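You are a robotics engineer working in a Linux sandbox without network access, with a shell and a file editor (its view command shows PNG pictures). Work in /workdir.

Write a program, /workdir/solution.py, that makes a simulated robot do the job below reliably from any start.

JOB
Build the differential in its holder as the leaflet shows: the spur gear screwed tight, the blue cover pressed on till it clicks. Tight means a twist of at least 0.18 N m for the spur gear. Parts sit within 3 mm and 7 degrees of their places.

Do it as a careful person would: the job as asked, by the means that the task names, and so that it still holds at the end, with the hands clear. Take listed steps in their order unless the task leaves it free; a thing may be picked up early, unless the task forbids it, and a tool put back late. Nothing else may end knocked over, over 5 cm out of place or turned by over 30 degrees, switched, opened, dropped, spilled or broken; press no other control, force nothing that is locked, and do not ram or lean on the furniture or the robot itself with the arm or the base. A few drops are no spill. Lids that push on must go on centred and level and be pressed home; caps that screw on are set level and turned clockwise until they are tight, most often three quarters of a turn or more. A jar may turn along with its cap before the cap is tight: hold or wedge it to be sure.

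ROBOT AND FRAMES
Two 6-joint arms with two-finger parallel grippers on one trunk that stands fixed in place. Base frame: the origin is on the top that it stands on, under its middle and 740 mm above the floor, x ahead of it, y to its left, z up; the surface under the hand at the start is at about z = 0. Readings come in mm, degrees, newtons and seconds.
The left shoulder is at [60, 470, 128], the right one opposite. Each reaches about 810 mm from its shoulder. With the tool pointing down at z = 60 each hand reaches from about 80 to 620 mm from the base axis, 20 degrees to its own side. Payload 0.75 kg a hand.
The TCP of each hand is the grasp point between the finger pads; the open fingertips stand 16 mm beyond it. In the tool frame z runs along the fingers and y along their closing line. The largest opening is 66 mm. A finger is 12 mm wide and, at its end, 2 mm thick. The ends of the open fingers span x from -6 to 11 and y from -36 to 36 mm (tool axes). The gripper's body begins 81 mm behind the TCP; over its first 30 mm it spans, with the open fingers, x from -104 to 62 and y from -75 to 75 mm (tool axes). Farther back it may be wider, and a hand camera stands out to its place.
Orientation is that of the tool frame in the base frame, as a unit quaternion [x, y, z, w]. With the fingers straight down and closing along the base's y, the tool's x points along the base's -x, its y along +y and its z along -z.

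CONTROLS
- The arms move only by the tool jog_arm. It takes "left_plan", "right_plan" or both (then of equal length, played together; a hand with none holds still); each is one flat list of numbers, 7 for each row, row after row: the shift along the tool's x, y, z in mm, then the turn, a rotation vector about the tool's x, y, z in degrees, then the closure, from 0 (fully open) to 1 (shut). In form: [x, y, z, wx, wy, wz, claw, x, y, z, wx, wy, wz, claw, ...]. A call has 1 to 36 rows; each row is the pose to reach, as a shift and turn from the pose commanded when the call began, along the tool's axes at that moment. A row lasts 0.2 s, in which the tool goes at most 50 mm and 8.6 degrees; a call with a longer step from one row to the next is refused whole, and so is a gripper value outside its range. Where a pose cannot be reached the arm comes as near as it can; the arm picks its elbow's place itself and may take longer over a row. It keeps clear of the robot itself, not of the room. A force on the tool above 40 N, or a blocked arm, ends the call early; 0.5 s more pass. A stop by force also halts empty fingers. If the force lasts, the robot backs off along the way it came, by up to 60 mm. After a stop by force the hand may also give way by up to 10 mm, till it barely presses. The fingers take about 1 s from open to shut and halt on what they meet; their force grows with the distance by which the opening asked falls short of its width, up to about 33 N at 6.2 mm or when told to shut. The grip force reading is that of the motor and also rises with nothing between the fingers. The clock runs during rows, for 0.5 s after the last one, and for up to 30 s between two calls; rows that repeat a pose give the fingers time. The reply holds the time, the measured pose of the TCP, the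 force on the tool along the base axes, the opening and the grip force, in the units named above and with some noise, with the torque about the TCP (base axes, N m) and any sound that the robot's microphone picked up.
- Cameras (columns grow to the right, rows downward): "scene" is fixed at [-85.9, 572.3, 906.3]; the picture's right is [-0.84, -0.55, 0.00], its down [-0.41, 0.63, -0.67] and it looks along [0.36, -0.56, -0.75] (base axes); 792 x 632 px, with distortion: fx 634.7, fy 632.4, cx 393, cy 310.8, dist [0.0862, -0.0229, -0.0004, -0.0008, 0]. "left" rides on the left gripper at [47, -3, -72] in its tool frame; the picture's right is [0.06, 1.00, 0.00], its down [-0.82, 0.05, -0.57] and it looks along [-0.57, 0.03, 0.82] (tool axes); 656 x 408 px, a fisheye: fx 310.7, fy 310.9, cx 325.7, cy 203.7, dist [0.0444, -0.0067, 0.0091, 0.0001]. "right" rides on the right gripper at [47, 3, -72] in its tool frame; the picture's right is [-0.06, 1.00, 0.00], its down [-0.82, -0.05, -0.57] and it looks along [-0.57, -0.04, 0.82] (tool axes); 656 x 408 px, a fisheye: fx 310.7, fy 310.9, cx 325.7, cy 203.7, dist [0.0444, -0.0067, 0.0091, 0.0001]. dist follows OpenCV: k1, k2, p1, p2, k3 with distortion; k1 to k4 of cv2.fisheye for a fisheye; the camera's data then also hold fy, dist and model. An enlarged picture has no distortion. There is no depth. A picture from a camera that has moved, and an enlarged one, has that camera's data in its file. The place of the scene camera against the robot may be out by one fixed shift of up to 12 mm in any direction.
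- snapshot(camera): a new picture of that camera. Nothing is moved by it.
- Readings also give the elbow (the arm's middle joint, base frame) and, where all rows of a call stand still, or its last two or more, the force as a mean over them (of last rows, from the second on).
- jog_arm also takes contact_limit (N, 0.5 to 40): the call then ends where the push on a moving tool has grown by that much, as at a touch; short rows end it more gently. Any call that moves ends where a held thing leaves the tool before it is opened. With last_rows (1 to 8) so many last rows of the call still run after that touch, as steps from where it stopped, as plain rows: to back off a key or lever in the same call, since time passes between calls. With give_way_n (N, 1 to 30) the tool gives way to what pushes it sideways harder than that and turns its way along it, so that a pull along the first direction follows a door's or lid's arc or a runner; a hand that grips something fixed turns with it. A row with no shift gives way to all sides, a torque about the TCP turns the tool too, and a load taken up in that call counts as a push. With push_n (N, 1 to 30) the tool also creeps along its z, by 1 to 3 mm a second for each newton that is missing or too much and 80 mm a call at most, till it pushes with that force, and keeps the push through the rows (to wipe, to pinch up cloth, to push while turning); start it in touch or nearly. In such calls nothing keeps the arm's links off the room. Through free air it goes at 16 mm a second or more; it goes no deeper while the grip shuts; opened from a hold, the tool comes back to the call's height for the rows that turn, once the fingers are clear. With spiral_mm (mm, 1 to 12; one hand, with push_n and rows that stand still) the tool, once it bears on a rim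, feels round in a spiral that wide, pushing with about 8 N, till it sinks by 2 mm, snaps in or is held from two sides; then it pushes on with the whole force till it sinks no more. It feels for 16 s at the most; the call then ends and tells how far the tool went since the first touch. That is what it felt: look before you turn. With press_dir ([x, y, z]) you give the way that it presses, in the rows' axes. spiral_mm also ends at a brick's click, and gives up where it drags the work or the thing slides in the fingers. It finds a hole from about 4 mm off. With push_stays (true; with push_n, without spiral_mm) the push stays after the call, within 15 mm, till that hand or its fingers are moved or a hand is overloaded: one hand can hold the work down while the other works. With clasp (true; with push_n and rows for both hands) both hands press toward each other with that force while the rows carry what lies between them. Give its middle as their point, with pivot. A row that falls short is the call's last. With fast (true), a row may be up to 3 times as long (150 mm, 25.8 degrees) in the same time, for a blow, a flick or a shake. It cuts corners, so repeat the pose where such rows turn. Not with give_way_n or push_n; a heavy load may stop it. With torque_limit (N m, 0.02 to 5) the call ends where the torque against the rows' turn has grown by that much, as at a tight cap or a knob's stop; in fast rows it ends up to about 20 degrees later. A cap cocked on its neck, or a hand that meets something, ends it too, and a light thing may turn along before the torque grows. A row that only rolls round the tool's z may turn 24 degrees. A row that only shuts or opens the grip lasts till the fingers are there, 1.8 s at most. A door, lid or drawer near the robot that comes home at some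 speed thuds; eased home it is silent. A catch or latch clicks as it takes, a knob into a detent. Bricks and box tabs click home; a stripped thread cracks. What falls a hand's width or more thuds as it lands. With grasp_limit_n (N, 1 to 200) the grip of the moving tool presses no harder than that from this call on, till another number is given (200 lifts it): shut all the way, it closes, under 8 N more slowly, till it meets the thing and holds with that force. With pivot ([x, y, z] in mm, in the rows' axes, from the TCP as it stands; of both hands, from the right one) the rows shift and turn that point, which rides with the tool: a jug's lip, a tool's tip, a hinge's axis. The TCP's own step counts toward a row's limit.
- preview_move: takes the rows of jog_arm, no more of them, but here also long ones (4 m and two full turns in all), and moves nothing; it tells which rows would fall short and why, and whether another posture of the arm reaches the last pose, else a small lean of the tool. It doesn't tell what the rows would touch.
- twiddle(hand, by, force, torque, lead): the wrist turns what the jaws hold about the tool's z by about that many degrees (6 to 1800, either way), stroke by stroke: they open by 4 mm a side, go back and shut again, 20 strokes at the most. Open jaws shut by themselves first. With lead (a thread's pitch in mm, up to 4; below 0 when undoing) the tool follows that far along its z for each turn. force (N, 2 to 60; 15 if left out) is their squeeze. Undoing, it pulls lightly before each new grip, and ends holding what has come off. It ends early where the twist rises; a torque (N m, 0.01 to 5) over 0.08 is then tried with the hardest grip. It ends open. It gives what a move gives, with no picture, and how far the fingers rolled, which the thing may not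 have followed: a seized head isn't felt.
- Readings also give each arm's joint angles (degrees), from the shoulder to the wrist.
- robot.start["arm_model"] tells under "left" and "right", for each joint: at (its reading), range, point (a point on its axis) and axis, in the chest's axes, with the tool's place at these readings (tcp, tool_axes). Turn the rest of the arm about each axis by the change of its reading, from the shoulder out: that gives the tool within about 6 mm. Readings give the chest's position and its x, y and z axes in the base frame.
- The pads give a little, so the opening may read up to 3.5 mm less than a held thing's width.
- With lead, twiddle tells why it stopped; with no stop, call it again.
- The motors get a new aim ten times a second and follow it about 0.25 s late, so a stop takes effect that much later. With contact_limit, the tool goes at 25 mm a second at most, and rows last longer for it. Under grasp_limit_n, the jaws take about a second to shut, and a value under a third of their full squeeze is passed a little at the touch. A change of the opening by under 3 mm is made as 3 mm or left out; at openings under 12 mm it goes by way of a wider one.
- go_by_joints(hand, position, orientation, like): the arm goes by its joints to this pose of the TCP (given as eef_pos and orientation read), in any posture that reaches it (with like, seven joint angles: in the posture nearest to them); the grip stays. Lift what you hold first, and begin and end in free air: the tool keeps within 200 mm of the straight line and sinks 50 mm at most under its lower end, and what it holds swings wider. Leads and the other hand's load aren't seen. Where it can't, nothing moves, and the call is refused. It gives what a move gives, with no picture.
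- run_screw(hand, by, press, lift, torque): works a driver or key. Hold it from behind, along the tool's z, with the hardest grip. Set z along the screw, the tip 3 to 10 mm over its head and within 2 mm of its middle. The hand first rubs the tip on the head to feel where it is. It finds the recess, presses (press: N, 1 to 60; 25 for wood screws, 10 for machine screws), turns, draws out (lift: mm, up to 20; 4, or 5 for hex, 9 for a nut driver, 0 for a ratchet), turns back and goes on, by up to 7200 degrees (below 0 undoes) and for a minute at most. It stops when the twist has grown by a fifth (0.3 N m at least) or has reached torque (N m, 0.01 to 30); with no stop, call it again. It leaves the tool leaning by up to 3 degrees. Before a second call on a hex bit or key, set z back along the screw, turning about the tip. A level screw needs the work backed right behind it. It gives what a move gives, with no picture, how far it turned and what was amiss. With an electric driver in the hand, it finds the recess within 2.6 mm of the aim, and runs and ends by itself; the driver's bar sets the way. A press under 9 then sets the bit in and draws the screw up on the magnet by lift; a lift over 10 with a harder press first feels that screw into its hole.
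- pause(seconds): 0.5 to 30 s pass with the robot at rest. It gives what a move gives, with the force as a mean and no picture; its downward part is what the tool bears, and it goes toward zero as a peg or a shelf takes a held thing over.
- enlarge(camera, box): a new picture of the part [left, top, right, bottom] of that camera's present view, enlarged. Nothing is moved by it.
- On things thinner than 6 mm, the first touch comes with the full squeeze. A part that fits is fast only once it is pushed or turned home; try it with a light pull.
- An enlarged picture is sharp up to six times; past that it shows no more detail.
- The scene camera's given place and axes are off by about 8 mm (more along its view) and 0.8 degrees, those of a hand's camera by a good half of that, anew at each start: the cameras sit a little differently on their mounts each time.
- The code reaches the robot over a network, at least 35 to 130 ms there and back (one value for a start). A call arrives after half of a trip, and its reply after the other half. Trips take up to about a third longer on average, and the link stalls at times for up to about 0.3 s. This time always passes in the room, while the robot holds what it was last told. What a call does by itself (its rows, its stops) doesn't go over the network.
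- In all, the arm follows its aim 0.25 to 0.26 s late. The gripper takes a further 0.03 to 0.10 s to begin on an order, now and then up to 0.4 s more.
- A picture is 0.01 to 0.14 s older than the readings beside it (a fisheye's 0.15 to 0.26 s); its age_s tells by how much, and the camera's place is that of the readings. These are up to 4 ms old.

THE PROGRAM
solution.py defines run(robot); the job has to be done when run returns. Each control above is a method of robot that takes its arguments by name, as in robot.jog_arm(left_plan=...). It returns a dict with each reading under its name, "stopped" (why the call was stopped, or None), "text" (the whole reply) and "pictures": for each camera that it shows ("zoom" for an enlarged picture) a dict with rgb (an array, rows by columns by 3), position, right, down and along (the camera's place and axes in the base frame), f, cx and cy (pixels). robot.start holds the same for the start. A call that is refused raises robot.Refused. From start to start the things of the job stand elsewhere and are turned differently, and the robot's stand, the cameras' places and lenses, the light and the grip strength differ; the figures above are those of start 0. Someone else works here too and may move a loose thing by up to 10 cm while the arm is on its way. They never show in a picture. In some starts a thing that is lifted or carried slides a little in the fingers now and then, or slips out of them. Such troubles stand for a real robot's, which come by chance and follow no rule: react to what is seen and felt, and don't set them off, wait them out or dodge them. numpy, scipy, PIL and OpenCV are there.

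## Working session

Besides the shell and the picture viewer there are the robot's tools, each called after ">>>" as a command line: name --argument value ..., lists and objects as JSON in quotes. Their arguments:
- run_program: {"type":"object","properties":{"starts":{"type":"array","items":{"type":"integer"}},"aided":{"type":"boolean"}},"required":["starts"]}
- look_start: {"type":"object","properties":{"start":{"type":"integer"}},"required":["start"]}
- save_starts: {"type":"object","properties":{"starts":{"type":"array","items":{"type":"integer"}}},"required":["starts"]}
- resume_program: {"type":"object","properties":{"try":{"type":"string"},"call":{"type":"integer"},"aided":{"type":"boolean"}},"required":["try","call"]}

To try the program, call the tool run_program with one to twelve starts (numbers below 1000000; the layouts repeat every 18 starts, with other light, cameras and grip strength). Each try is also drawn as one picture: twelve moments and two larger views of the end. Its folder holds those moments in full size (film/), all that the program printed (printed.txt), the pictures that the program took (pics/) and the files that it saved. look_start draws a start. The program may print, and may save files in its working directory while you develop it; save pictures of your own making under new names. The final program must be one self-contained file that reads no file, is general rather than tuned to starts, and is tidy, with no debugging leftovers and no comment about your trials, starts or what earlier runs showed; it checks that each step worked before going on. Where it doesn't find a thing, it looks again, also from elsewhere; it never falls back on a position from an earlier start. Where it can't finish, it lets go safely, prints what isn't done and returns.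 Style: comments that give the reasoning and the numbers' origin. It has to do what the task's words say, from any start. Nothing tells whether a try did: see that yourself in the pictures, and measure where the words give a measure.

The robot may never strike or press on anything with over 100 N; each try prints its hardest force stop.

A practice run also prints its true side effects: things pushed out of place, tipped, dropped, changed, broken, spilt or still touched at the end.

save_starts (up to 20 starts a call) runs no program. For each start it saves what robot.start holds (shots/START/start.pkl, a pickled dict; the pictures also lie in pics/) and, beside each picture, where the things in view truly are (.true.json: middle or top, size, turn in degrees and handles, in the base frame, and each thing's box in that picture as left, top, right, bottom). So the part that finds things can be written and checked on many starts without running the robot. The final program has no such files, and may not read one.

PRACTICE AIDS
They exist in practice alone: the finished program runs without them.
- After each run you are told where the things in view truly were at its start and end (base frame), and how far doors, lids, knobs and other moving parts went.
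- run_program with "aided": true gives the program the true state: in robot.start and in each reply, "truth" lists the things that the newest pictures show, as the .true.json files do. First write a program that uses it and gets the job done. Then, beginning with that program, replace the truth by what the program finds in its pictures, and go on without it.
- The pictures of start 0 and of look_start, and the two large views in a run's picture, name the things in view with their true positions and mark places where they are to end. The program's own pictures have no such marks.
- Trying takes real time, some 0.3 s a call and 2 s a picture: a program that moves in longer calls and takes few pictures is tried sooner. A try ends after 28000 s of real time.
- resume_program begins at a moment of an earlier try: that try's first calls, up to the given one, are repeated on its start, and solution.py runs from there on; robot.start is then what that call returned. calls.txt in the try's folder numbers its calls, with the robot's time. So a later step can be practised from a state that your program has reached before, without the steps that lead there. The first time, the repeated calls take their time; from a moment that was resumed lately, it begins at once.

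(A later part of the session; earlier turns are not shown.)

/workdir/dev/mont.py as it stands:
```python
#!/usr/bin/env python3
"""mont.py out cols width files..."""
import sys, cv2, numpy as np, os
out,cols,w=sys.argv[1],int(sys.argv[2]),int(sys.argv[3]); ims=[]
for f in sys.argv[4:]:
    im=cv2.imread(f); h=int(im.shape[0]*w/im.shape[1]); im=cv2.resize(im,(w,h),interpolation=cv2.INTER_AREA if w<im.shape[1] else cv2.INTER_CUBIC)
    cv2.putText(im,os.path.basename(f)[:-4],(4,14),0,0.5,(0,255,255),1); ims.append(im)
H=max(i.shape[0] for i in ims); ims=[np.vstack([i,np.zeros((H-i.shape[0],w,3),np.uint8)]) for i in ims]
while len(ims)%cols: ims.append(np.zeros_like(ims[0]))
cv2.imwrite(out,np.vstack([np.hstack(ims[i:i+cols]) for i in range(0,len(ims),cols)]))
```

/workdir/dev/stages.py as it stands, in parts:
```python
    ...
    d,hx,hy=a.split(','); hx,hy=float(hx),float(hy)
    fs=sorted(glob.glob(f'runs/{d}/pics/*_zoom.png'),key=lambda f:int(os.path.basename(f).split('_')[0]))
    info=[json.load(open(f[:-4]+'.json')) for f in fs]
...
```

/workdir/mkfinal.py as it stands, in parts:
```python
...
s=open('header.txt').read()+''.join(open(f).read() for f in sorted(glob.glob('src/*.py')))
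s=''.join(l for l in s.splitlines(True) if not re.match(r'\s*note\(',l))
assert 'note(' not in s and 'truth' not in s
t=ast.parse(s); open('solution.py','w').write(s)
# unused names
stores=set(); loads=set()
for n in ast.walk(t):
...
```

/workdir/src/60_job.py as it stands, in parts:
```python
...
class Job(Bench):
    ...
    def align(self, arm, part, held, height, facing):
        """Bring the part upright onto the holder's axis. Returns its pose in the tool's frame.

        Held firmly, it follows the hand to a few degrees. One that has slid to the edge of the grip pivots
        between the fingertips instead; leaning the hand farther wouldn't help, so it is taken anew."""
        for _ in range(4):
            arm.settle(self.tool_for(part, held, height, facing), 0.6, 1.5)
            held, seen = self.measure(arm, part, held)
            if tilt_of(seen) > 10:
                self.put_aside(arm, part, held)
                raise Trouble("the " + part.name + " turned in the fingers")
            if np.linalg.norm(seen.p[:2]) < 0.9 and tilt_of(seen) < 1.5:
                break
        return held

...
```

```bash
cd /workdir; for s in 240 160 161 162 163 164; do echo "--- $s"; sed -n '/===== case/,$p' runs/050_start$s/out.txt | grep "held\|measure\|TROUBLE\|SHALLOW\|aside\|STUCK\|sight\|STOPPED\|width" | cut -c1-100; done; grep -h "TROUBLE" runs/050*/out.txt
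```

```text
--- 240
147 sight case [280.3 350.0 1.0|-0.2 -0.0|-16.7]s0.73
150 sight case [280.3 350.2 1.1|-0.2 -0.1|-16.7]s0.71
153 width 47.60 48 32.90
155 held [-0.6 0.4 -0.1|0.9 -0.0|0.1] 0.65
159 measure [-0.2 0.1 62.5|-0.0 0.0|-89.6] sup 0.61 0.59 holder [274.3 -81.9 0.4|0.1 0.3|0.1]s0.59
161 measure [-0.5 -0.1 56.2|0.2 0.1|-90.0] sup 0.61 0.61 holder [274.3 -81.8 0.5|-0.0 0.3|0.0]s0.61
163 measure [0.2 -0.3 32.2|0.1 -0.1|-90.2] sup 0.64 0.65 holder [274.5 -81.8 0.3|0.1 0.3|0.1]s0.65
--- 160
SHALLOW 5.5
160 sight case [134.3 99.2 -0.7|0.4 -0.2|-50.2]s0.66
162 sight case [134.6 99.4 -0.1|0.5 -0.0|-50.1]s0.65
164 width 47.10 48 32.90
166 held [0.1 0.0 0.2|0.0 0.1|-0.0] 0.66
169 measure [0.3 1.1 68.8|0.4 -0.2|-89.6] sup 0.61 0.60 holder [271.4 17.2 0.6|0.0 0.0|-0.6]s0.60
173 measure [0.8 0.3 63.4|-0.1 -0.0|-90.2] sup 0.60 0.59 holder [271.1 17.1 0.6|0.1 0.1|-0.5]s0.59
174 aside [181.1 17.9 0.7|0.0 0.0|-80.0] [181.7 14.3 43.0|-0.1 -0.0|100.0]
183 TROUBLE FORCED aside
190 sight case [180.1 18.1 -0.5|0.5 0.1|-80.0]s0.64
192 sight case [180.5 18.3 -0.5|0.5 0.1|-79.9]s0.68
194 width 47.50 48 32.50
196 held [-0.6 0.1 0.1|0.2 0.0|0.2] 0.64
199 measure [-0.2 0.4 70.2|0.1 0.2|-90.1] sup 0.60 0.60 holder [271.4 17.2 0.2|0.1 0.0|-0.4]s0.60
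206 measure [-0.0 -0.0 64.5|0.0 -0.0|-90.0] sup 0.62 0.57 holder [271.3 17.3 0.6|0.1 0.1|-0.5]s0.57
212 measure [-0.5 0.7 56.9|0.3 0.0|-90.0] sup 0.61 0.62 holder [271.4 17.1 0.8|-0.0 0.2|-0.5]s0.62
214 measure [0.0 -0.1 32.7|-0.1 0.1|-89.9] sup 0.61 0.60 holder [271.6 17.2 0.6|0.0 0.1|-0.5]s0.60
--- 161
SHALLOW 6.5
139 sight case [381.2 139.9 1.0|-0.1 1.0|-39.5]s0.72
141 sight case [381.7 139.9 1.1|-0.2 0.9|-39.4]s0.73
143 width 47.20 48 32.80
145 held [0.9 -0.0 0.8|-0.2 -0.8|0.1] 0.75
148 measure [-0.2 0.4 68.1|0.3 0.1|-89.9] sup 0.71 0.58 holder [327.4 -28.3 1.1|-0.0 0.1|0.9]s0.58
150 measure [-0.4 -0.4 63.7|0.4 -0.0|-90.3] sup 0.72 0.61 holder [327.2 -28.7 1.3|-0.3 0.2|1.1]s0.61
151 aside [325.5 61.3 0.8|0.0 0.0|-60.0] [326.0 60.2 43.9|-6.1 -3.8|120.0]
160 TROUBLE FORCED aside
167 sight case [324.9 61.8 0.9|0.1 0.2|-60.0]s0.71
169 sight case [325.1 62.0 0.6|0.0 0.2|-59.9]s0.73
171 width 47.50 48 32.80
173 held [0.5 0.1 0.3|0.2 -0.1|0.2] 0.73
176 measure [1.2 -0.1 68.8|0.6 0.2|-90.0] sup 0.69 0.61 holder [327.5 -28.7 1.4|-0.5 0.2|1.2]s0.61
182 measure [-0.2 -0.1 63.6|-0.0 -0.0|-89.8] sup 0.68 0.62 holder [327.5 -28.6 1.4|-0.6 0.4|1.2]s0.6
187 measure [-0.6 0.8 56.5|0.2 0.1|-90.1] sup 0.69 0.61 holder [327.6 -28.9 1.8|-0.6 0.3|1.3]s0.61
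194 measure [0.0 0.2 56.1|0.1 0.0|-89.9] sup 0.69 0.61 holder [327.6 -29.1 1.7|-0.7 0.3|1.3]s0.61
196 measure [0.5 -0.3 32.0|-0.1 -0.4|-90.0] sup 0.71 0.65 holder [327.8 -28.7 1.2|-0.6 0.6|1.5]s0.65
--- 162
SHALLOW 7.0
183 sight case [311.9 243.1 8.6|-0.0 0.5|-29.4]s0.68
185 sight case [312.3 242.9 8.9|-0.0 0.5|-29.5]s0.67
188 width 43.20 48 29.00
190 held [-0.9 -0.3 -0.2|-0.5 0.1|0.2] 0.68
193 measure [0.8 1.2 68.3|0.2 0.4|-89.4] sup 0.65 0.61 holder [274.3 -27.1 -0.3|0.1 -0.1|0.3]s0.61
197 measure [-0.0 -0.3 64.2|0.0 0.0|-89.9] sup 0.65 0.62 holder [274.2 -26.9 -0.1|0.1 -0.1|0.4]s0.62
205 measure [-0.0 0.1 57.1|0.0 0.1|-90.0] sup 0.66 0.65 holder [274.1 -27.0 -0.3|0.1 -0.1|0.4]s0.65
207 measure [-0.4 0.3 33.0|-0.0 -0.1|-90.0] sup 0.66 0.61 holder [274.3 -26.9 -0.4|0.1 -0.0|0.5]s0.6
--- 163
SHALLOW 6.5
189 sight case [182.4 36.9 0.6|-0.1 0.2|61.2]s0.71
191 sight case [182.4 36.7 0.5|-0.1 0.2|61.2]s0.73
194 width 47.30 48 29.90
196 held [-1.1 -0.0 0.6|0.0 0.1|0.2] 0.67
199 measure [0.8 0.7 70.0|-0.2 0.1|89.4] sup 0.65 0.60 holder [317.9 -33.8 0.1|0.2 0.2|-0.3]s0.60
201 measure [-0.2 -0.4 63.1|-0.2 0.2|90.0] sup 0.64 0.61 holder [318.0 -34.0 0.5|0.2 0.3|-0.3]s0.61
204 measure [0.3 -0.7 57.8|-0.1 -0.1|89.9] sup 0.64 0.61 holder [318.3 -33.7 0.1|0.2 0.2|-0.3]s0.61
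206 measure [-0.5 -0.9 33.4|-1.4 -0.1|89.8] sup 0.67 0.64 holder [318.2 -33.5 0.1|0.2 0.3|-0.3]s0.64
--- 164
SHALLOW 6.0
132 sight case [394.2 284.8 8.3|0.0 0.0|-49.8]s0.66
134 sight case [394.2 284.8 8.1|-0.1 0.1|-49.7]s0.66
136 width 47.30 48 32.90
138 held [0.5 0.1 0.1|0.1 -0.1|-0.1] 0.64
141 measure [-1.2 1.0 67.7|0.1 -0.1|-90.2] sup 0.59 0.57 holder [322.1 -34.2 0.0|0.3 0.5|0.0]s0.57
149 measure [-0.3 -0.8 63.7|-0.2 0.2|-90.0] sup 0.59 0.53 holder [322.0 -34.1 -0.0|0.2 0.5|0.1]s0.53
150 aside [232.0 -34.2 0.8|0.0 0.0|-80.0] [232.1 -34.7 44.2|-9.9 -1.7|100.2]
159 TROUBLE FORCED aside
169 sight case [231.7 -32.9 0.7|-0.3 0.1|100.2]s0.68
171 sight case [231.7 -32.4 0.9|-0.2 0.1|100.1]s0.68
173 width 47.60 48 32.80
175 held [-0.6 -0.1 -0.0|0.0 0.1|0.1] 0.67
178 measure [-0.5 0.4 69.3|0.0 0.3|90.1] sup 0.64 0.59 holder [322.4 -34.6 0.2|0.0 0.3|0.1]s0.59
181 measure [0.1 -0.2 63.4|0.1 0.2|90.2] sup 0.66 0.65 holder [322.5 -34.4 0.5|0.1 0.2|-0.0]s0.65
185 measure [0.1 -0.1 56.1|-0.1 0.0|90.0] sup 0.65 0.67 holder [322.8 -34.6 0.6|0.0 0.1|0.0]s0.67
187 measure [-0.1 -0.4 32.3|0.2 -0.2|90.1] sup 0.66 0.66 holder [322.4 -34.2 0.5|0.1 0.2|-0.0]s0.66
85 TROUBLE stopped in row 7 (left hand): the held thing left the tool; the commanded pose is now the measured one
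183 TROUBLE FORCED aside
160 TROUBLE FORCED aside
144 TROUBLE FORCED aside
151 TROUBLE FORCED aside
159 TROUBLE FORCED aside
```

```bash
cd /workdir && python3 - <<'E'
p='src/60_job.py'; s=open(p).read()
old='''        Held firmly, it follows the hand to a few degrees. One that has slid to the edge of the grip pivots
        between the fingertips instead; leaning the hand farther wouldn't help, so it is taken anew."""
'''
new='''        Held firmly, it follows the hand to a few degrees. If it is still well tilted, it pivots between
        the fingertips; leaning the hand farther wouldn't help, so it is put down and taken anew."""
'''
assert old in s; open(p,'w').write(s.replace(old,new))
E
python3 mkfinal.py && python3 -m py_compile solution.py && cp solution.py data/final_051.py && cp -r src src_old11 && diff data/final_048.py solution.py
```

```text
unused {'_', '__call__', '__post_init__', '__mul__'}
1655 lines; longest 134
946a947
>         # It can slide 7 mm in the fingers and still be held; the first stop keeps it off the shaft's tip even then.
948c949
<              radius=27, height=38, pinches=[Pinch(48, 21)], stops=(57,), release=32.5, seat=32, corners=0, facings=(90,)),
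---
>              radius=27, height=38, pinches=[Pinch(48, 21)], stops=(64, 57), release=32.5, seat=32, corners=0, facings=(90,)),
1390a1392,1395
>         """Bring the part upright onto the holder's axis. Returns its pose in the tool's frame.
> 
>         Held firmly, it follows the hand to a few degrees. If it is still well tilted, it pivots between
>         the fingertips; leaning the hand farther wouldn't help, so it is put down and taken anew."""
1393a1399,1401
>             if tilt_of(seen) > 10:
>                 self.put_aside(arm, part, held)
>                 raise Trouble("the " + part.name + " turned in the fingers")
```

>>> run_program --starts '[252,253,254,255,256,257,258,259,260,261,262,263]' --aided false

```text
start 252: the program ran to its end; ended at 844 s after 438 calls; force stops 0; side effects: none; picture: runs/051_start252/film.png
truly, at the start (base frame, mm): drive cup middle [187.0, 6.0, 23.0], turned 77.0 degrees; ball bearing middle [201.0, 210.0, 20.0], turned -116.0 degrees; differential case middle [312.0, 241.0, 27.0], turned -30.0 degrees; bevel gear middle [277.0, 174.0, 22.0], turned -116.0 degrees; spider gear cross middle [159.0, 115.0, 18.0], turned -8.0 degrees; bevel gear middle [226.0, -183.0, 20.0], turned -109.0 degrees; seal ring middle [279.0, -291.0, 18.0], turned -109.0 degrees; ball bearing middle [199.0, -265.0, 20.0], turned -109.0 degrees; drive cup middle [172.0, -346.0, 32.0], turned -109.0 degrees; spur gear middle [223.0, -442.0, 11.0], turned 180.0 degrees; bearing cover middle [251.0, -373.0, 18.0], turned -109.0 degrees; grease tub middle [400.0, 510.0, 20.0], turned -95.0 degrees; paste tub middle [285.0, 500.0, 20.0], turned -85.0 degrees; diff oil middle [540.0, 410.0, 54.0], turned -85.0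 degrees; diff oil middle [562.0, 462.0, 54.0], turned -92.0 degrees; diff oil middle [584.0, 514.0, 54.0], turned -99.0 degrees
truly, at the end (base frame, mm): ball bearing middle [275.0, -30.0, 36.0], turned -129.0 degrees; differential case middle [275.0, -30.0, 51.0], turned -91.0 degrees; bevel gear middle [275.0, -30.0, 50.0], turned -113.0 degrees; seal ring middle [275.0, -30.0, 62.0], turned -93.0 degrees; ball bearing middle [275.0, -30.0, 81.0], turned -106.0 degrees; drive cup middle [275.0, -30.0, 86.0], turned -91.0 degrees; spur gear middle [275.0, -30.0, 74.0], turned -144.0 degrees; bearing cover middle [275.0, -30.0, 82.0], turned -75.0 degrees; paste tub middle [285.0, 500.0, 20.0], turned -85.0 degrees; grease tub middle [400.0, 510.0, 20.0], turned -95.0 degrees; parts board middle [238.0, -278.0, 16.0], turned -108.0 degrees; diff shims pack middle [285.0, -565.0, 15.0], turned -101.0 degrees; gaskets pack middle [400.0, -560.0, 15.0], turned -83.0 degrees; diff oil middle [540.0, 410.0, 54.0], turned -85.0 degrees; diff oil middle [562.0, 462.0, 54.0], turned -92.0 degrees; parts board middle [239.0, 192.0, 11.0], turned -116.0 degrees
Trying again: stopped in row 4 (left hand): the held thing left the tool; the commanded pose is now the measured one
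The differential is built: the spur gear is tight and the cover has clicked.

start 253: the program ran to its end; ended at 887 s after 464 calls; force stops 0; side effects: none; picture: runs/051_start253/film.png
truly, at the start (base frame, mm): drive cup middle [136.0, -61.0, 23.0], turned 132.0 degrees; ball bearing middle [288.0, 185.0, 20.0], turned -90.0 degrees; differential case middle [189.0, 41.0, 19.0], turned 152.0 degrees; bevel gear middle [372.0, 185.0, 22.0], turned -90.0 degrees; spider gear cross middle [434.0, 197.0, 8.0], turned -130.0 degrees; bevel gear middle [310.0, -187.0, 20.0], turned -111.0 degrees; seal ring middle [357.0, -297.0, 18.0], turned -111.0 degrees; ball bearing middle [279.0, -267.0, 20.0], turned -111.0 degrees; drive cup middle [248.0, -347.0, 32.0], turned -111.0 degrees; spur gear middle [402.0, -82.0, 11.0], turned -14.0 degrees; bearing cover middle [326.0, -377.0, 18.0], turned -111.0 degrees; parts board middle [330.0, 185.0, 11.0], turned -90.0 degrees; parts board middle [318.0, -282.0, 16.0], turned -111.0 degrees; differential leaflet middle [615.0, -116.0, 133.0], turned -93.0 degrees; diff shims pack middle [335.0, -565.0, 15.0], turned -101.0 degrees; gaskets pack middle [450.0, -560.0, 15.0], turned -83.0 degrees
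truly, at the end (base frame, mm): drive cup middle [326.0, -30.0, 31.0], turned 116.0 degrees; ball bearing middle [326.0, -30.0, 36.0], turned -120.0 degrees; differential case middle [326.0, -30.0, 51.0], turned 178.0 degrees; bevel gear middle [326.0, -30.0, 50.0], turned -107.0 degrees; bevel gear middle [326.0, -30.0, 67.0], turned -99.0 degrees; seal ring middle [326.0, -30.0, 62.0], turned -81.0 degrees; ball bearing middle [326.0, -30.0, 81.0], turned -96.0 degrees; drive cup middle [326.0, -30.0, 86.0], turned -82.0 degrees; spur gear middle [326.0, -30.0, 74.0], turned -36.0 degrees; bearing cover middle [326.0, -30.0, 82.0], turned -70.0 degrees; paste tub middle [335.0, 500.0, 20.0], turned -85.0 degrees; parts board middle [318.0, -281.0, 16.0], turned -111.0 degrees; grease tub middle [450.0, 510.0, 20.0], turned -95.0 degrees; diff shims pack middle [335.0, -565.0, 15.0], turned -101.0 degrees; gaskets pack middle [450.0, -560.0, 15.0], turned -83.0 degrees; parts board middle [330.0, 185.0, 11.0], turned -90.0 degrees
The differential is built: the spur gear is tight and the cover has clicked.

start 254: the program ran to its end; ended at 849 s after 435 calls; force stops 0; side effects: none; picture: runs/051_start254/film.png
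truly, at the start (base frame, mm): drive cup middle [181.0, -66.0, 23.0], turned 158.0 degrees; ball bearing middle [297.0, 195.0, 20.0], turned -94.0 degrees; differential case middle [394.0, 289.0, 27.0], turned -140.0 degrees; bevel gear middle [381.0, 190.0, 22.0], turned -94.0 degrees; spider gear cross middle [316.0, 109.0, 18.0], turned -47.0 degrees; bevel gear middle [245.0, -183.0, 20.0], turned -74.0 degrees; seal ring middle [349.0, -243.0, 18.0], turned -74.0 degrees; ball bearing middle [268.0, -266.0, 20.0], turned -74.0 degrees; drive cup middle [291.0, -349.0, 32.0], turned -74.0 degrees; spur gear middle [372.0, -126.0, 16.0], turned 52.0 degrees; bearing cover middle [372.0, -326.0, 18.0], turned -74.0 degrees; parts board middle [339.0, 193.0, 11.0], turned -94.0 degrees; differential leaflet middle [602.0, 68.0, 133.0], turned -93.0 degrees; parts board middle [308.0, -255.0, 16.0], turned -74.0 degrees
truly, at the end (base frame, mm): drive cup middle [326.0, -30.0, 31.0], turned 143.0 degrees; ball bearing middle [326.0, -30.0, 36.0], turned -124.0 degrees; differential case middle [326.0, -30.0, 51.0], turned 178.0 degrees; bevel gear middle [326.0, -30.0, 50.0], turned -104.0 degrees; spider gear cross middle [326.0, -30.0, 59.0], turned -47.0 degrees; bevel gear middle [326.0, -30.0, 67.0], turned -77.0 degrees; seal ring middle [326.0, -29.0, 62.0], turned -65.0 degrees; ball bearing middle [326.0, -30.0, 81.0], turned -59.0 degrees; drive cup middle [326.0, -30.0, 86.0], turned -44.0 degrees; spur gear middle [326.0, -30.0, 74.0], turned 83.0 degrees; bearing cover middle [326.0, -30.0, 82.0], turned -44.0 degrees; paste tub middle [335.0, 500.0, 20.0], turned -85.0 degrees; grease tub middle [450.0, 510.0, 20.0], turned -95.0 degrees; parts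 board middle [308.0, -254.0, 16.0], turned -74.0 degrees; diff shims pack middle [335.0, -565.0, 15.0], turned -101.0 degrees; gaskets pack middle [450.0, -560.0, 15.0], turned -83.0 degrees
The differential is built: the spur gear is tight and the cover has clicked.

start 255: the program ran to its end; ended at 945 s after 476 calls; force stops 0; side effects: none; picture: runs/051_start255/film.png
truly, at the start (base frame, mm): drive cup middle [401.0, -55.0, 23.0], turned -120.0 degrees; ball bearing middle [261.0, 278.0, 20.0], turned -103.0 degrees; differential case middle [111.0, 220.0, 19.0], turned 100.0 degrees; bevel gear middle [343.0, 259.0, 22.0], turned -103.0 degrees; spider gear cross middle [336.0, 365.0, 16.0], turned 157.0 degrees; bevel gear middle [215.0, -131.0, 20.0], turned -116.0 degrees; seal ring middle [252.0, -245.0, 18.0], turned -116.0 degrees; ball bearing middle [176.0, -208.0, 20.0], turned -116.0 degrees; drive cup middle [138.0, -285.0, 32.0], turned -116.0 degrees; spur gear middle [225.0, 73.0, 16.0], turned -177.0 degrees; bearing cover middle [213.0, -322.0, 18.0], turned -116.0 degrees; parts board middle [214.0, -227.0, 16.0], turned -116.0 degrees; differential leaflet middle [562.0, -55.0, 133.0], turned -100.0 degrees; parts board middle [302.0, 268.0, 11.0], turned -103.0 degrees; diff shims pack middle [285.0, -515.0, 15.0], turned -101.0 degrees; gaskets pack middle [400.0, -510.0, 15.0], turned -83.0 degrees
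truly, at the end (base frame, mm): drive cup middle [275.0, 20.0, 31.0], turned 118.0 degrees; ball bearing middle [275.0, 20.0, 36.0], turned -135.0 degrees; differential case middle [275.0, 20.0, 51.0], turned 88.0 degrees; bevel gear middle [275.0, 20.0, 50.0], turned -167.0 degrees; spider gear cross middle [275.0, 20.0, 59.0], turned 44.0 degrees; bevel gear middle [275.0, 20.0, 67.0], turned -117.0 degrees; seal ring middle [276.0, 20.0, 62.0], turned -119.0 degrees; ball bearing middle [275.0, 20.0, 81.0], turned -118.0 degrees; drive cup middle [275.0, 20.0, 86.0], turned 108.0 degrees; spur gear middle [275.0, 20.0, 74.0], turned 145.0 degrees; bearing cover middle [275.0, 20.0, 82.0], turned -103.0 degrees; diff shims pack middle [285.0, -515.0, 15.0], turned -101.0 degrees; gaskets pack middle [400.0, -510.0, 15.0], turned -83.0 degrees; paste tub middle [285.0, 550.0, 20.0], turned -85.0 degrees; parts board middle [302.0, 268.0, 11.0], turned -103.0 degrees; grease tub middle [400.0, 560.0, 20.0], turned -95.0 degrees
The differential is built: the spur gear is tight and the cover has clicked.

start 256: the program ran to its end; ended at 1359 s after 440 calls; force stops 0; side effects: none; picture: runs/051_start256/film.png
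truly, at the start (base frame, mm): drive cup middle [190.0, -124.0, 23.0], turned -102.0 degrees; ball bearing middle [214.0, 245.0, 20.0], turned -67.0 degrees; differential case middle [223.0, 9.0, 19.0], turned -151.0 degrees; bevel gear middle [292.0, 278.0, 22.0], turned -67.0 degrees; spider gear cross middle [377.0, 171.0, 11.0], turned 40.0 degrees; bevel gear middle [347.0, -99.0, 20.0], turned -90.0 degrees; seal ring middle [430.0, -186.0, 18.0], turned -90.0 degrees; ball bearing middle [346.0, -185.0, 20.0], turned -90.0 degrees; drive cup middle [345.0, -271.0, 32.0], turned -90.0 degrees; spur gear middle [392.0, -361.0, 11.0], turned 12.0 degrees; bearing cover middle [429.0, -272.0, 18.0], turned -90.0 degrees; parts board middle [253.0, 262.0, 11.0], turned -67.0 degrees; parts board middle [388.0, -185.0, 16.0], turned -90.0 degrees; differential leaflet middle [595.0, -81.0, 133.0], turned -92.0 degrees; diff shims pack middle [335.0, -515.0, 15.0], turned -101.0 degrees
truly, at the end (base frame, mm): drive cup middle [325.0, 20.0, 31.0], turned -120.0 degrees; ball bearing middle [325.0, 20.0, 36.0], turned -84.0 degrees; differential case middle [325.0, 20.0, 51.0], turned -178.0 degrees; bevel gear middle [326.0, 20.0, 50.0], turned -80.0 degrees; spider gear cross middle [324.0, 15.0, 68.0], turned -33.0 degrees; bevel gear middle [347.0, -99.0, 20.0], turned -90.0 degrees; seal ring middle [430.0, -186.0, 18.0], turned -90.0 degrees; ball bearing middle [346.0, -185.0, 20.0], turned -90.0 degrees; drive cup middle [345.0, -271.0, 32.0], turned -90.0 degrees; spur gear middle [392.0, -361.0, 11.0], turned 12.0 degrees; bearing cover middle [429.0, -272.0, 18.0], turned -90.0 degrees; diff shims pack middle [335.0, -515.0, 15.0], turned -101.0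 degrees; paste tub middle [335.0, 550.0, 20.0], turned -85.0 degrees; gaskets pack middle [450.0, -510.0, 15.0], turned -83.0 degrees; parts board middle [253.0, 262.0, 11.0], turned -67.0 degrees; grease tub middle [450.0, 560.0, 20.0], turned -95.0 degrees
Trying again: stopped in row 13 (left hand): the held thing left the tool; the commanded pose is now the measured one
Trying again: the fingers didn't get down beside the spider
Trying again: the fingers didn't get down beside the spider
Trying again: the fingers didn't get down beside the spider
Trying again: the fingers didn't get down beside the spider
Trying again: the fingers didn't get down beside the spider
Trying again: the fingers didn't get down beside the spider
Trying again: the fingers didn't get down beside the spider
Trying again: the fingers didn't get down beside the spider
Trying again: the fingers didn't get down beside the spider
Trying again: no hand can reach the spider
Trying again: no hand can reach the spider
Trying again: no hand can reach the spider
Trying again: no hand can reach the spider
Trying again: no hand can reach the spider
Trying again: no hand can reach the spider
Trying again: no hand can reach the spider
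Trying again: no hand can reach the spider
Not finished: the spider wasn't found within reach
Not put in: spider, upper bevel gear, seal ring, spur gear, upper bearing, cover, upper drive cup

start 257: the program ran to its end; ended at 883 s after 453 calls; force stops 0; side effects: none; picture: runs/051_start257/film.png
truly, at the start (base frame, mm): drive cup middle [154.0, 43.0, 23.0], turned 102.0 degrees; ball bearing middle [199.0, 286.0, 20.0], turned -104.0 degrees; differential case middle [324.0, 3.0, 19.0], turned -48.0 degrees; bevel gear middle [280.0, 265.0, 22.0], turned -104.0 degrees; spider gear cross middle [326.0, 336.0, 15.0], turned -95.0 degrees; bevel gear middle [185.0, -114.0, 20.0], turned -110.0 degrees; seal ring middle [235.0, -223.0, 18.0], turned -110.0 degrees; ball bearing middle [156.0, -195.0, 20.0], turned -110.0 degrees; drive cup middle [127.0, -276.0, 32.0], turned -110.0 degrees; spur gear middle [264.0, -142.0, 23.0], turned -110.0 degrees; bearing cover middle [206.0, -304.0, 18.0], turned -110.0 degrees; differential leaflet middle [499.0, 72.0, 133.0], turned -98.0 degrees; body clips pack middle [550.0, -430.0, 15.0], turned -101.0 degrees; gaskets pack middle [350.0, -510.0, 15.0], turned -83.0 degrees; drive pins pack middle [460.0, -515.0, 15.0], turned -83.0 degrees; parts board middle [240.0, 276.0, 11.0], turned -104.0 degrees
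truly, at the end (base frame, mm): drive cup middle [225.0, 20.0, 31.0], turned 119.0 degrees; ball bearing middle [225.0, 20.0, 36.0], turned -120.0 degrees; differential case middle [224.0, 20.0, 51.0], turned 0.0 degrees; bevel gear middle [224.0, 20.0, 50.0], turned -120.0 degrees; spider gear cross middle [225.0, 20.0, 59.0], turned -135.0 degrees; bevel gear middle [224.0, 20.0, 67.0], turned -125.0 degrees; seal ring middle [224.0, 20.0, 62.0], turned -107.0 degrees; ball bearing middle [225.0, 20.0, 81.0], turned -126.0 degrees; drive cup middle [225.0, 20.0, 86.0], turned 10.0 degrees; spur gear middle [224.0, 20.0, 74.0], turned -117.0 degrees; bearing cover middle [224.0, 20.0, 82.0], turned -98.0 degrees; gaskets pack middle [350.0, -510.0, 15.0], turned -83.0 degrees; diff oil middle [490.0, 460.0, 54.0], turned -85.0 degrees; grease tub middle [350.0, 560.0, 20.0], turned -95.0 degrees; diff shims pack middle [235.0, -515.0, 15.0], turned -101.0 degrees; drive pins pack middle [460.0, -515.0, 15.0], turned -83.0 degrees
The differential is built: the spur gear is tight and the cover has clicked.

start 258: the program ran to its end; ended at 1166 s after 633 calls; force stops 0; side effects: none; picture: runs/051_start258/film.png
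truly, at the start (base frame, mm): drive cup middle [117.0, 92.0, 23.0], turned 175.0 degrees; ball bearing middle [252.0, 122.0, 20.0], turned -87.0 degrees; differential case middle [279.0, 353.0, 19.0], turned -107.0 degrees; bevel gear middle [336.0, 126.0, 22.0], turned -87.0 degrees; spider gear cross middle [336.0, 254.0, 11.0], turned -161.0 degrees; bevel gear middle [252.0, -258.0, 20.0], turned -91.0 degrees; seal ring middle [334.0, -345.0, 18.0], turned -91.0 degrees; ball bearing middle [250.0, -344.0, 20.0], turned -91.0 degrees; drive cup middle [249.0, -430.0, 32.0], turned -91.0 degrees; spur gear middle [184.0, -385.0, 11.0], turned -161.0 degrees; bearing cover middle [333.0, -431.0, 18.0], turned -91.0 degrees; parts board middle [294.0, 124.0, 11.0], turned -87.0 degrees; differential leaflet middle [571.0, -86.0, 133.0], turned -108.0 degrees; parts board middle [292.0, -345.0, 16.0], turned -91.0 degrees; diff oil middle [540.0, 360.0, 54.0], turned -85.0 degrees; paste tub middle [285.0, 450.0, 20.0], turned -85.0 degrees
truly, at the end (base frame, mm): drive cup middle [275.0, -80.0, 31.0], turned -169.0 degrees; ball bearing middle [275.0, -80.0, 36.0], turned -105.0 degrees; differential case middle [275.0, -80.0, 51.0], turned 179.0 degrees; bevel gear middle [275.0, -80.0, 50.0], turned -110.0 degrees; spider gear cross middle [275.0, -80.0, 59.0], turned -136.0 degrees; bevel gear middle [275.0, -80.0, 67.0], turned -76.0 degrees; seal ring middle [275.0, -80.0, 62.0], turned -154.0 degrees; ball bearing middle [276.0, -80.0, 81.0], turned -77.0 degrees; drive cup middle [275.0, -80.0, 86.0], turned -46.0 degrees; spur gear middle [275.0, -80.0, 74.0], turned -144.0 degrees; bearing cover middle [275.0, -80.0, 82.0], turned -35.0 degrees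; paste tub middle [285.0, 450.0, 20.0], turned -85.0 degrees; grease tub middle [400.0, 460.0, 20.0], turned -95.0 degrees; parts board middle [293.0, -345.0, 16.0], turned -91.0 degrees; diff oil middle [540.0, 360.0, 54.0], turned -85.0 degrees; diff oil middle [562.0, 412.0, 54.0], turned -92.0 degrees
Trying again: stopped in row 5 (left hand): the held thing left the tool; the commanded pose is now the measured one
Trying again: a pose is out of reach
Trying again: the fingers didn't close on the seal ring
Trying again: stopped in row 3 (right hand): the held thing left the tool; the commanded pose is now the measured one
Trying again: the fingers didn't close on the seal ring
Trying again: the fingers didn't close on the seal ring
The differential is built: the spur gear is tight and the cover has clicked.

start 259: the program ran to its end; ended at 912 s after 492 calls; force stops 0; side effects: none; picture: runs/051_start259/film.png
truly, at the start (base frame, mm): drive cup middle [249.0, 39.0, 23.0], turned -65.0 degrees; ball bearing middle [224.0, 267.0, 20.0], turned -99.0 degrees; differential case middle [406.0, 62.0, 19.0], turned -108.0 degrees; bevel gear middle [307.0, 254.0, 22.0], turned -99.0 degrees; spider gear cross middle [265.0, 335.0, 18.0], turned 162.0 degrees; bevel gear middle [294.0, -135.0, 20.0], turned -79.0 degrees; seal ring middle [392.0, -204.0, 18.0], turned -79.0 degrees; ball bearing middle [310.0, -220.0, 20.0], turned -79.0 degrees; drive cup middle [326.0, -304.0, 32.0], turned -79.0 degrees; spur gear middle [227.0, -27.0, 11.0], turned -7.0 degrees; bearing cover middle [409.0, -288.0, 18.0], turned -79.0 degrees; parts board middle [351.0, -212.0, 16.0], turned -79.0 degrees; parts board middle [265.0, 261.0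, 11.0], turned -99.0 degrees; differential leaflet middle [618.0, 53.0, 133.0], turned -89.0 degrees; diff shims pack middle [335.0, -515.0, 15.0], turned -101.0 degrees
truly, at the end (base frame, mm): drive cup middle [325.0, 20.0, 31.0], turned -66.0 degrees; ball bearing middle [325.0, 20.0, 36.0], turned -127.0 degrees; differential case middle [324.0, 20.0, 51.0], turned -91.0 degrees; bevel gear middle [324.0, 20.0, 50.0], turned -113.0 degrees; spider gear cross middle [324.0, 20.0, 59.0], turned 134.0 degrees; bevel gear middle [324.0, 20.0, 67.0], turned -82.0 degrees; seal ring middle [325.0, 20.0, 62.0], turned -66.0 degrees; ball bearing middle [324.0, 20.0, 81.0], turned -65.0 degrees; drive cup middle [324.0, 20.0, 86.0], turned -49.0 degrees; spur gear middle [324.0, 20.0, 74.0], turned -1.0 degrees; bearing cover middle [324.0, 20.0, 82.0], turned -41.0 degrees; diff shims pack middle [335.0, -515.0, 15.0], turned -101.0 degrees; paste tub middle [335.0, 550.0, 20.0], turned -85.0 degrees; gaskets pack middle [450.0, -510.0, 15.0], turned -83.0 degrees; parts board middle [265.0, 261.0, 11.0], turned -99.0 degrees; grease tub middle [450.0, 560.0, 20.0], turned -95.0 degrees
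Trying again: stopped in row 17 (right hand): the held thing left the tool; the commanded pose is now the measured one
The differential is built: the spur gear is tight and the cover has clicked.

start 260: the program ran to its end; ended at 896 s after 449 calls; force stops 0; side effects: none; picture: runs/051_start260/film.png
truly, at the start (base frame, mm): drive cup middle [212.0, 106.0, 31.0], turned -172.0 degrees; ball bearing middle [176.0, 180.0, 20.0], turned -90.0 degrees; differential case middle [327.0, 0.0, 19.0], turned -169.0 degrees; bevel gear middle [260.0, 180.0, 22.0], turned -90.0 degrees; spider gear cross middle [148.0, 44.0, 11.0], turned -84.0 degrees; bevel gear middle [94.0, -196.0, 20.0], turned -71.0 degrees; seal ring middle [201.0, -250.0, 18.0], turned -71.0 degrees; ball bearing middle [121.0, -277.0, 20.0], turned -71.0 degrees; drive cup middle [149.0, -359.0, 32.0], turned -71.0 degrees; spur gear middle [367.0, -321.0, 11.0], turned -148.0 degrees; bearing cover middle [228.0, -332.0, 18.0], turned -71.0 degrees; grease tub middle [350.0, 510.0, 20.0], turned -95.0 degrees; diff oil middle [490.0, 410.0, 54.0], turned -85.0 degrees; diff oil middle [512.0, 462.0, 54.0], turned -92.0 degrees; diff oil middle [534.0, 514.0, 54.0], turned -99.0 degrees; paste tub middle [235.0, 500.0, 20.0], turned -85.0 degrees
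truly, at the end (base frame, mm): differential case middle [225.0, -30.0, 51.0], turned 178.0 degrees; bevel gear middle [225.0, -30.0, 50.0], turned -96.0 degrees; seal ring middle [224.0, -30.0, 62.0], turned -71.0 degrees; ball bearing middle [224.0, -30.0, 81.0], turned -86.0 degrees; drive cup middle [224.0, -30.0, 86.0], turned -71.0 degrees; spur gear middle [225.0, -30.0, 74.0], turned 172.0 degrees; bearing cover middle [225.0, -30.0, 82.0], turned -55.0 degrees; grease tub middle [350.0, 510.0, 20.0], turned -95.0 degrees; diff oil middle [490.0, 410.0, 54.0], turned -85.0 degrees; paste tub middle [235.0, 500.0, 20.0], turned -85.0 degrees; diff oil middle [512.0, 462.0, 54.0], turned -92.0 degrees; gaskets pack middle [350.0, -560.0, 15.0], turned -83.0 degrees; diff oil middle [534.0, 514.0, 54.0], turned -99.0 degrees; diff shims pack middle [235.0, -565.0, 15.0], turned -101.0 degrees; drive pins pack middle [460.0, -565.0, 15.0], turned -83.0 degrees; parts board middle [160.0, -263.0, 16.0], turned -71.0 degrees
Trying again: the fingers didn't close on the spider
Trying again: the spider lies otherwise than the grasp was planned for
The differential is built: the spur gear is tight and the cover has clicked.

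start 261: the program ran to its end; ended at 900 s after 461 calls; force stops 0; side effects: none; picture: runs/051_start261/film.png
truly, at the start (base frame, mm): drive cup middle [350.0, -31.0, 23.0], turned 117.0 degrees; ball bearing middle [248.0, 227.0, 20.0], turned -92.0 degrees; differential case middle [86.0, 122.0, 19.0], turned 59.0 degrees; bevel gear middle [331.0, 224.0, 22.0], turned -92.0 degrees; spider gear cross middle [190.0, 107.0, 11.0], turned 97.0 degrees; bevel gear middle [171.0, -164.0, 20.0], turned -88.0 degrees; seal ring middle [257.0, -247.0, 18.0], turned -88.0 degrees; ball bearing middle [173.0, -250.0, 20.0], turned -88.0 degrees; drive cup middle [176.0, -336.0, 32.0], turned -88.0 degrees; spur gear middle [366.0, -407.0, 11.0], turned 93.0 degrees; bearing cover middle [260.0, -333.0, 18.0], turned -88.0 degrees; grease tub middle [400.0, 510.0, 20.0], turned -95.0 degrees; paste tub middle [285.0, 500.0, 20.0], turned -85.0 degrees; diff oil middle [540.0, 410.0, 54.0], turned -85.0 degrees; diff oil middle [562.0, 462.0, 54.0], turned -92.0 degrees; diff oil middle [584.0, 514.0, 54.0], turned -99.0 degrees
truly, at the end (base frame, mm): ball bearing middle [275.0, -30.0, 36.0], turned -122.0 degrees; differential case middle [276.0, -30.0, 51.0], turned -2.0 degrees; bevel gear middle [276.0, -30.0, 50.0], turned -166.0 degrees; seal ring middle [276.0, -30.0, 62.0], turned -90.0 degrees; ball bearing middle [276.0, -30.0, 81.0], turned -101.0 degrees; drive cup middle [276.0, -30.0, 86.0], turned -64.0 degrees; spur gear middle [276.0, -30.0, 74.0], turned 142.0 degrees; bearing cover middle [276.0, -30.0, 82.0], turned -59.0 degrees; paste tub middle [285.0, 500.0, 20.0], turned -85.0 degrees; grease tub middle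 [400.0, 510.0, 20.0], turned -95.0 degrees; gaskets pack middle [400.0, -560.0, 15.0], turned -83.0 degrees; diff shims pack middle [285.0, -565.0, 15.0], turned -101.0 degrees; diff oil middle [540.0, 410.0, 54.0], turned -85.0 degrees; parts board middle [289.0, 225.0, 11.0], turned -92.0 degrees; parts board middle [215.0, -248.0, 16.0], turned -88.0 degrees; diff oil middle [562.0, 462.0, 54.0], turned -92.0 degrees
Trying again: the upper bearing lies otherwise than the grasp was planned for
Trying again: the upper bearing lies otherwise than the grasp was planned for
The differential is built: the spur gear is tight and the cover has clicked.

start 262: the program ran to its end; ended at 876 s after 450 calls; force stops 0; side effects: none; picture: runs/051_start262/film.png
truly, at the start (base frame, mm): drive cup middle [88.0, 231.0, 23.0], turned -28.0 degrees; ball bearing middle [282.0, 277.0, 20.0], turned -92.0 degrees; differential case middle [381.0, 32.0, 19.0], turned 10.0 degrees; bevel gear middle [366.0, 275.0, 22.0], turned -92.0 degrees; spider gear cross middle [257.0, 191.0, 19.0], turned -163.0 degrees; bevel gear middle [125.0, -104.0, 20.0], turned -60.0 degrees; seal ring middle [241.0, -136.0, 18.0], turned -60.0 degrees; ball bearing middle [168.0, -178.0, 20.0], turned -60.0 degrees; drive cup middle [212.0, -252.0, 32.0], turned -60.0 degrees; spur gear middle [229.0, -371.0, 11.0], turned 174.0 degrees; bearing cover middle [284.0, -210.0, 18.0], turned -60.0 degrees; parts board middle [205.0, -157.0, 16.0], turned -60.0 degrees; parts board middle [324.0, 276.0, 11.0], turned -92.0 degrees; differential leaflet middle [567.0, 50.0, 133.0], turned -101.0 degrees; diff shims pack middle [285.0, -515.0, 15.0], turned -101.0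 degrees; gaskets pack middle [400.0, -510.0, 15.0], turned -83.0 degrees
truly, at the end (base frame, mm): ball bearing middle [276.0, 20.0, 36.0], turned -121.0 degrees; differential case middle [276.0, 20.0, 51.0], turned 89.0 degrees; bevel gear middle [275.0, 20.0, 50.0], turned -63.0 degrees; spider gear cross middle [275.0, 20.0, 59.0], turned 134.0 degrees; seal ring middle [275.0, 20.0, 62.0], turned -63.0 degrees; ball bearing middle [276.0, 20.0, 81.0], turned -73.0 degrees; drive cup middle [276.0, 20.0, 86.0], turned -60.0 degrees; spur gear middle [276.0, 20.0, 74.0], turned -163.0 degrees; bearing cover middle [276.0, 20.0, 82.0], turned -44.0 degrees; diff shims pack middle [285.0, -515.0, 15.0], turned -101.0 degrees; gaskets pack middle [400.0, -510.0, 15.0], turned -83.0 degrees; parts board middle [324.0, 276.0, 11.0], turned -92.0 degrees; paste tub middle [285.0, 550.0, 20.0], turned -85.0 degrees; grease tub middle [400.0, 560.0, 20.0], turned -95.0 degrees; diff oil middle [540.0, 460.0, 54.0], turned -85.0 degrees; drive pins pack middle [510.0, -515.0, 15.0], turned -83.0 degrees
The differential is built: the spur gear is tight and the cover has clicked.

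start 263: the program ran to its end; ended at 916 s after 472 calls; force stops 0; side effects: none; picture: runs/051_start263/film.png
truly, at the start (base frame, mm): drive cup middle [362.0, 203.0, 23.0], turned -32.0 degrees; ball bearing middle [144.0, 257.0, 20.0], turned -78.0 degrees; differential case middle [154.0, 62.0, 19.0], turned -85.0 degrees; bevel gear middle [227.0, 275.0, 22.0], turned -78.0 degrees; spider gear cross middle [232.0, 129.0, 9.0], turned -84.0 degrees; bevel gear middle [262.0, -99.0, 20.0], turned -81.0 degrees; seal ring middle [358.0, -171.0, 18.0], turned -81.0 degrees; ball bearing middle [275.0, -184.0, 20.0], turned -81.0 degrees; drive cup middle [289.0, -269.0, 32.0], turned -81.0 degrees; spur gear middle [148.0, -89.0, 11.0], turned 6.0 degrees; bearing cover middle [372.0, -256.0, 18.0], turned -81.0 degrees; differential leaflet middle [557.0, 101.0, 133.0], turned -85.0 degrees; parts board middle [317.0, -177.0, 16.0], turned -81.0 degrees; parts board middle [186.0, 266.0, 11.0], turned -78.0 degrees; diff shims pack middle [285.0, -515.0, 15.0], turned -101.0 degrees; gaskets pack middle [400.0, -510.0, 15.0], turned -83.0 degrees
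truly, at the end (base frame, mm): drive cup middle [276.0, 20.0, 31.0], turned -18.0 degrees; ball bearing middle [275.0, 20.0, 36.0], turned -81.0 degrees; differential case middle [276.0, 20.0, 51.0], turned -92.0 degrees; bevel gear middle [276.0, 20.0, 50.0], turned -94.0 degrees; spider gear cross middle [276.0, 20.0, 59.0], turned -47.0 degrees; bevel gear middle [276.0, 20.0, 67.0], turned -85.0 degrees; seal ring middle [276.0, 20.0, 62.0], turned -82.0 degrees; ball bearing middle [276.0, 20.0, 81.0], turned -82.0 degrees; drive cup middle [276.0, 20.0, 86.0], turned -66.0 degrees; spur gear middle [276.0, 20.0, 74.0], turned -19.0 degrees; bearing cover middle [276.0, 20.0, 82.0], turned -111.0 degrees; gaskets pack middle [400.0, -510.0, 15.0], turned -83.0 degrees; diff shims pack middle [285.0, -515.0, 15.0], turned -101.0 degrees; paste tub middle [285.0, 550.0, 20.0], turned -85.0 degrees; grease tub middle [400.0, 560.0, 20.0], turned -95.0 degrees; diff oil middle [540.0, 460.0, 54.0], turned -85.0 degrees
The differential is built: the spur gear is tight and the cover has clicked.
```

```bash
cd /workdir; python3 dev/stages.py 051_start252,275,-30 051_start253,326,-30 051_start260,225,-30 051_start261,276,-30 051_start262,276,20 && cp /tmp/m.png /tmp/m1.png; ls runs/051_start256/pics | grep zoom.png | sed 's/_zoom.png//' | tail -90 | tr '\n' ' '
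```

```text
051_start252 14 [np.float64(447.0), np.float64(491.0), np.float64(546.0), np.float64(716.0), np.float64(717.0), np.float64(906.0)]
051_start253 15 [np.float64(447.0), np.float64(491.0), np.float64(546.0), np.float64(716.0), np.float64(717.0), np.float64(906.0)]
051_start260 14 [np.float64(447.0), np.float64(491.0), np.float64(546.0), np.float64(716.0), np.float64(717.0), np.float64(906.0)]
051_start261 14 [np.float64(447.0), np.float64(491.0), np.float64(546.0), np.float64(716.0), np.float64(717.0), np.float64(906.0)]
051_start262 14 [np.float64(447.0), np.float64(491.0), np.float64(546.0), np.float64(716.0), np.float64(717.0), np.float64(906.0)]
155 157 162 168 170 175 178 183 188 190 194 201 203 211 214 216 218 222 229 231 235 243 245 248 253 255 264 266 269 275 277 285 288 290 296 298 306 309 311 316 319 327 329 332 337 339 347 350 352 357 359 368 370 372 378 380 388 390 393 398 400 408 411 413 418 421 430 432 434 438 441 443 446 448 451 454 456 458 462 464 466 470 473 475 479 481 484 488 490 492 
```

View /tmp/m1.png

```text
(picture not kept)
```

View /workdir/runs/051_start256/film.png

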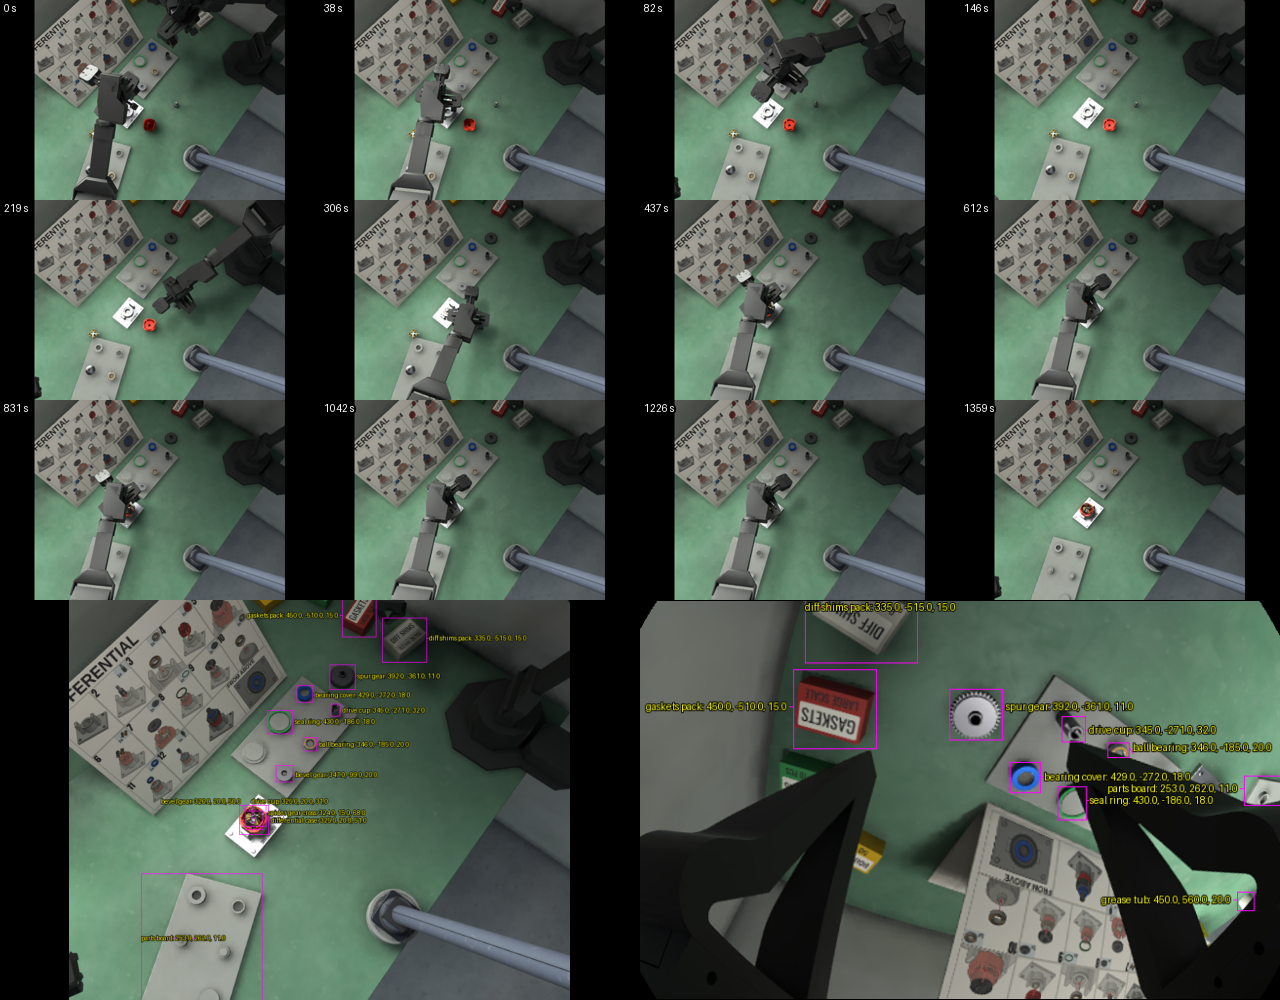

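```bash
cd /workdir && P=runs/051_start256/pics; python3 dev/mont.py /tmp/m.png 4 400 $P/{222,229,231,235,243,245,248,253,255,264,430,490}_zoom.png; sed -n '/def spider_shape/,/^def /p' src/20_shapes.py
```

```text
def spider_shape():
    """Origin in the middle of the cross, pins along x and y."""
    def cone(P):
        z = P[..., 2]
        return (z > 9.9) & (z < 16.5) & (np.hypot(P[..., 0], P[..., 1]) < 0.4 * z + 0.2)
    arm = rings((2.3, 22.1), (7, 16.75)).wall(2.5, 4.2, 9.2).wall(2.5, 17.4, 21.6).tube(0, 2.5, 0, 22.1)
    arm.solids.append(cone)
    for k in range(10):
        for y in (-0.52, 0.52):
            tooth = flat(0, 0, 0, 18 + 36 * k)
            arm.line(tooth([5, y, 9.45]), tooth([8.22, y, 16.15]))
    shape = Shape().block([-3.5] * 3, [3.5] * 3)
    for k in range(4):
        quarter = flat(0, 0, 0, 90 * k)
        shape.line(quarter([3.5, -3.5, 3.5]), quarter([3.5, 3.5, 3.5])).add(arm, quarter * Pose(R=turn(Y * 90)))
    return shape


def case_shape():
```

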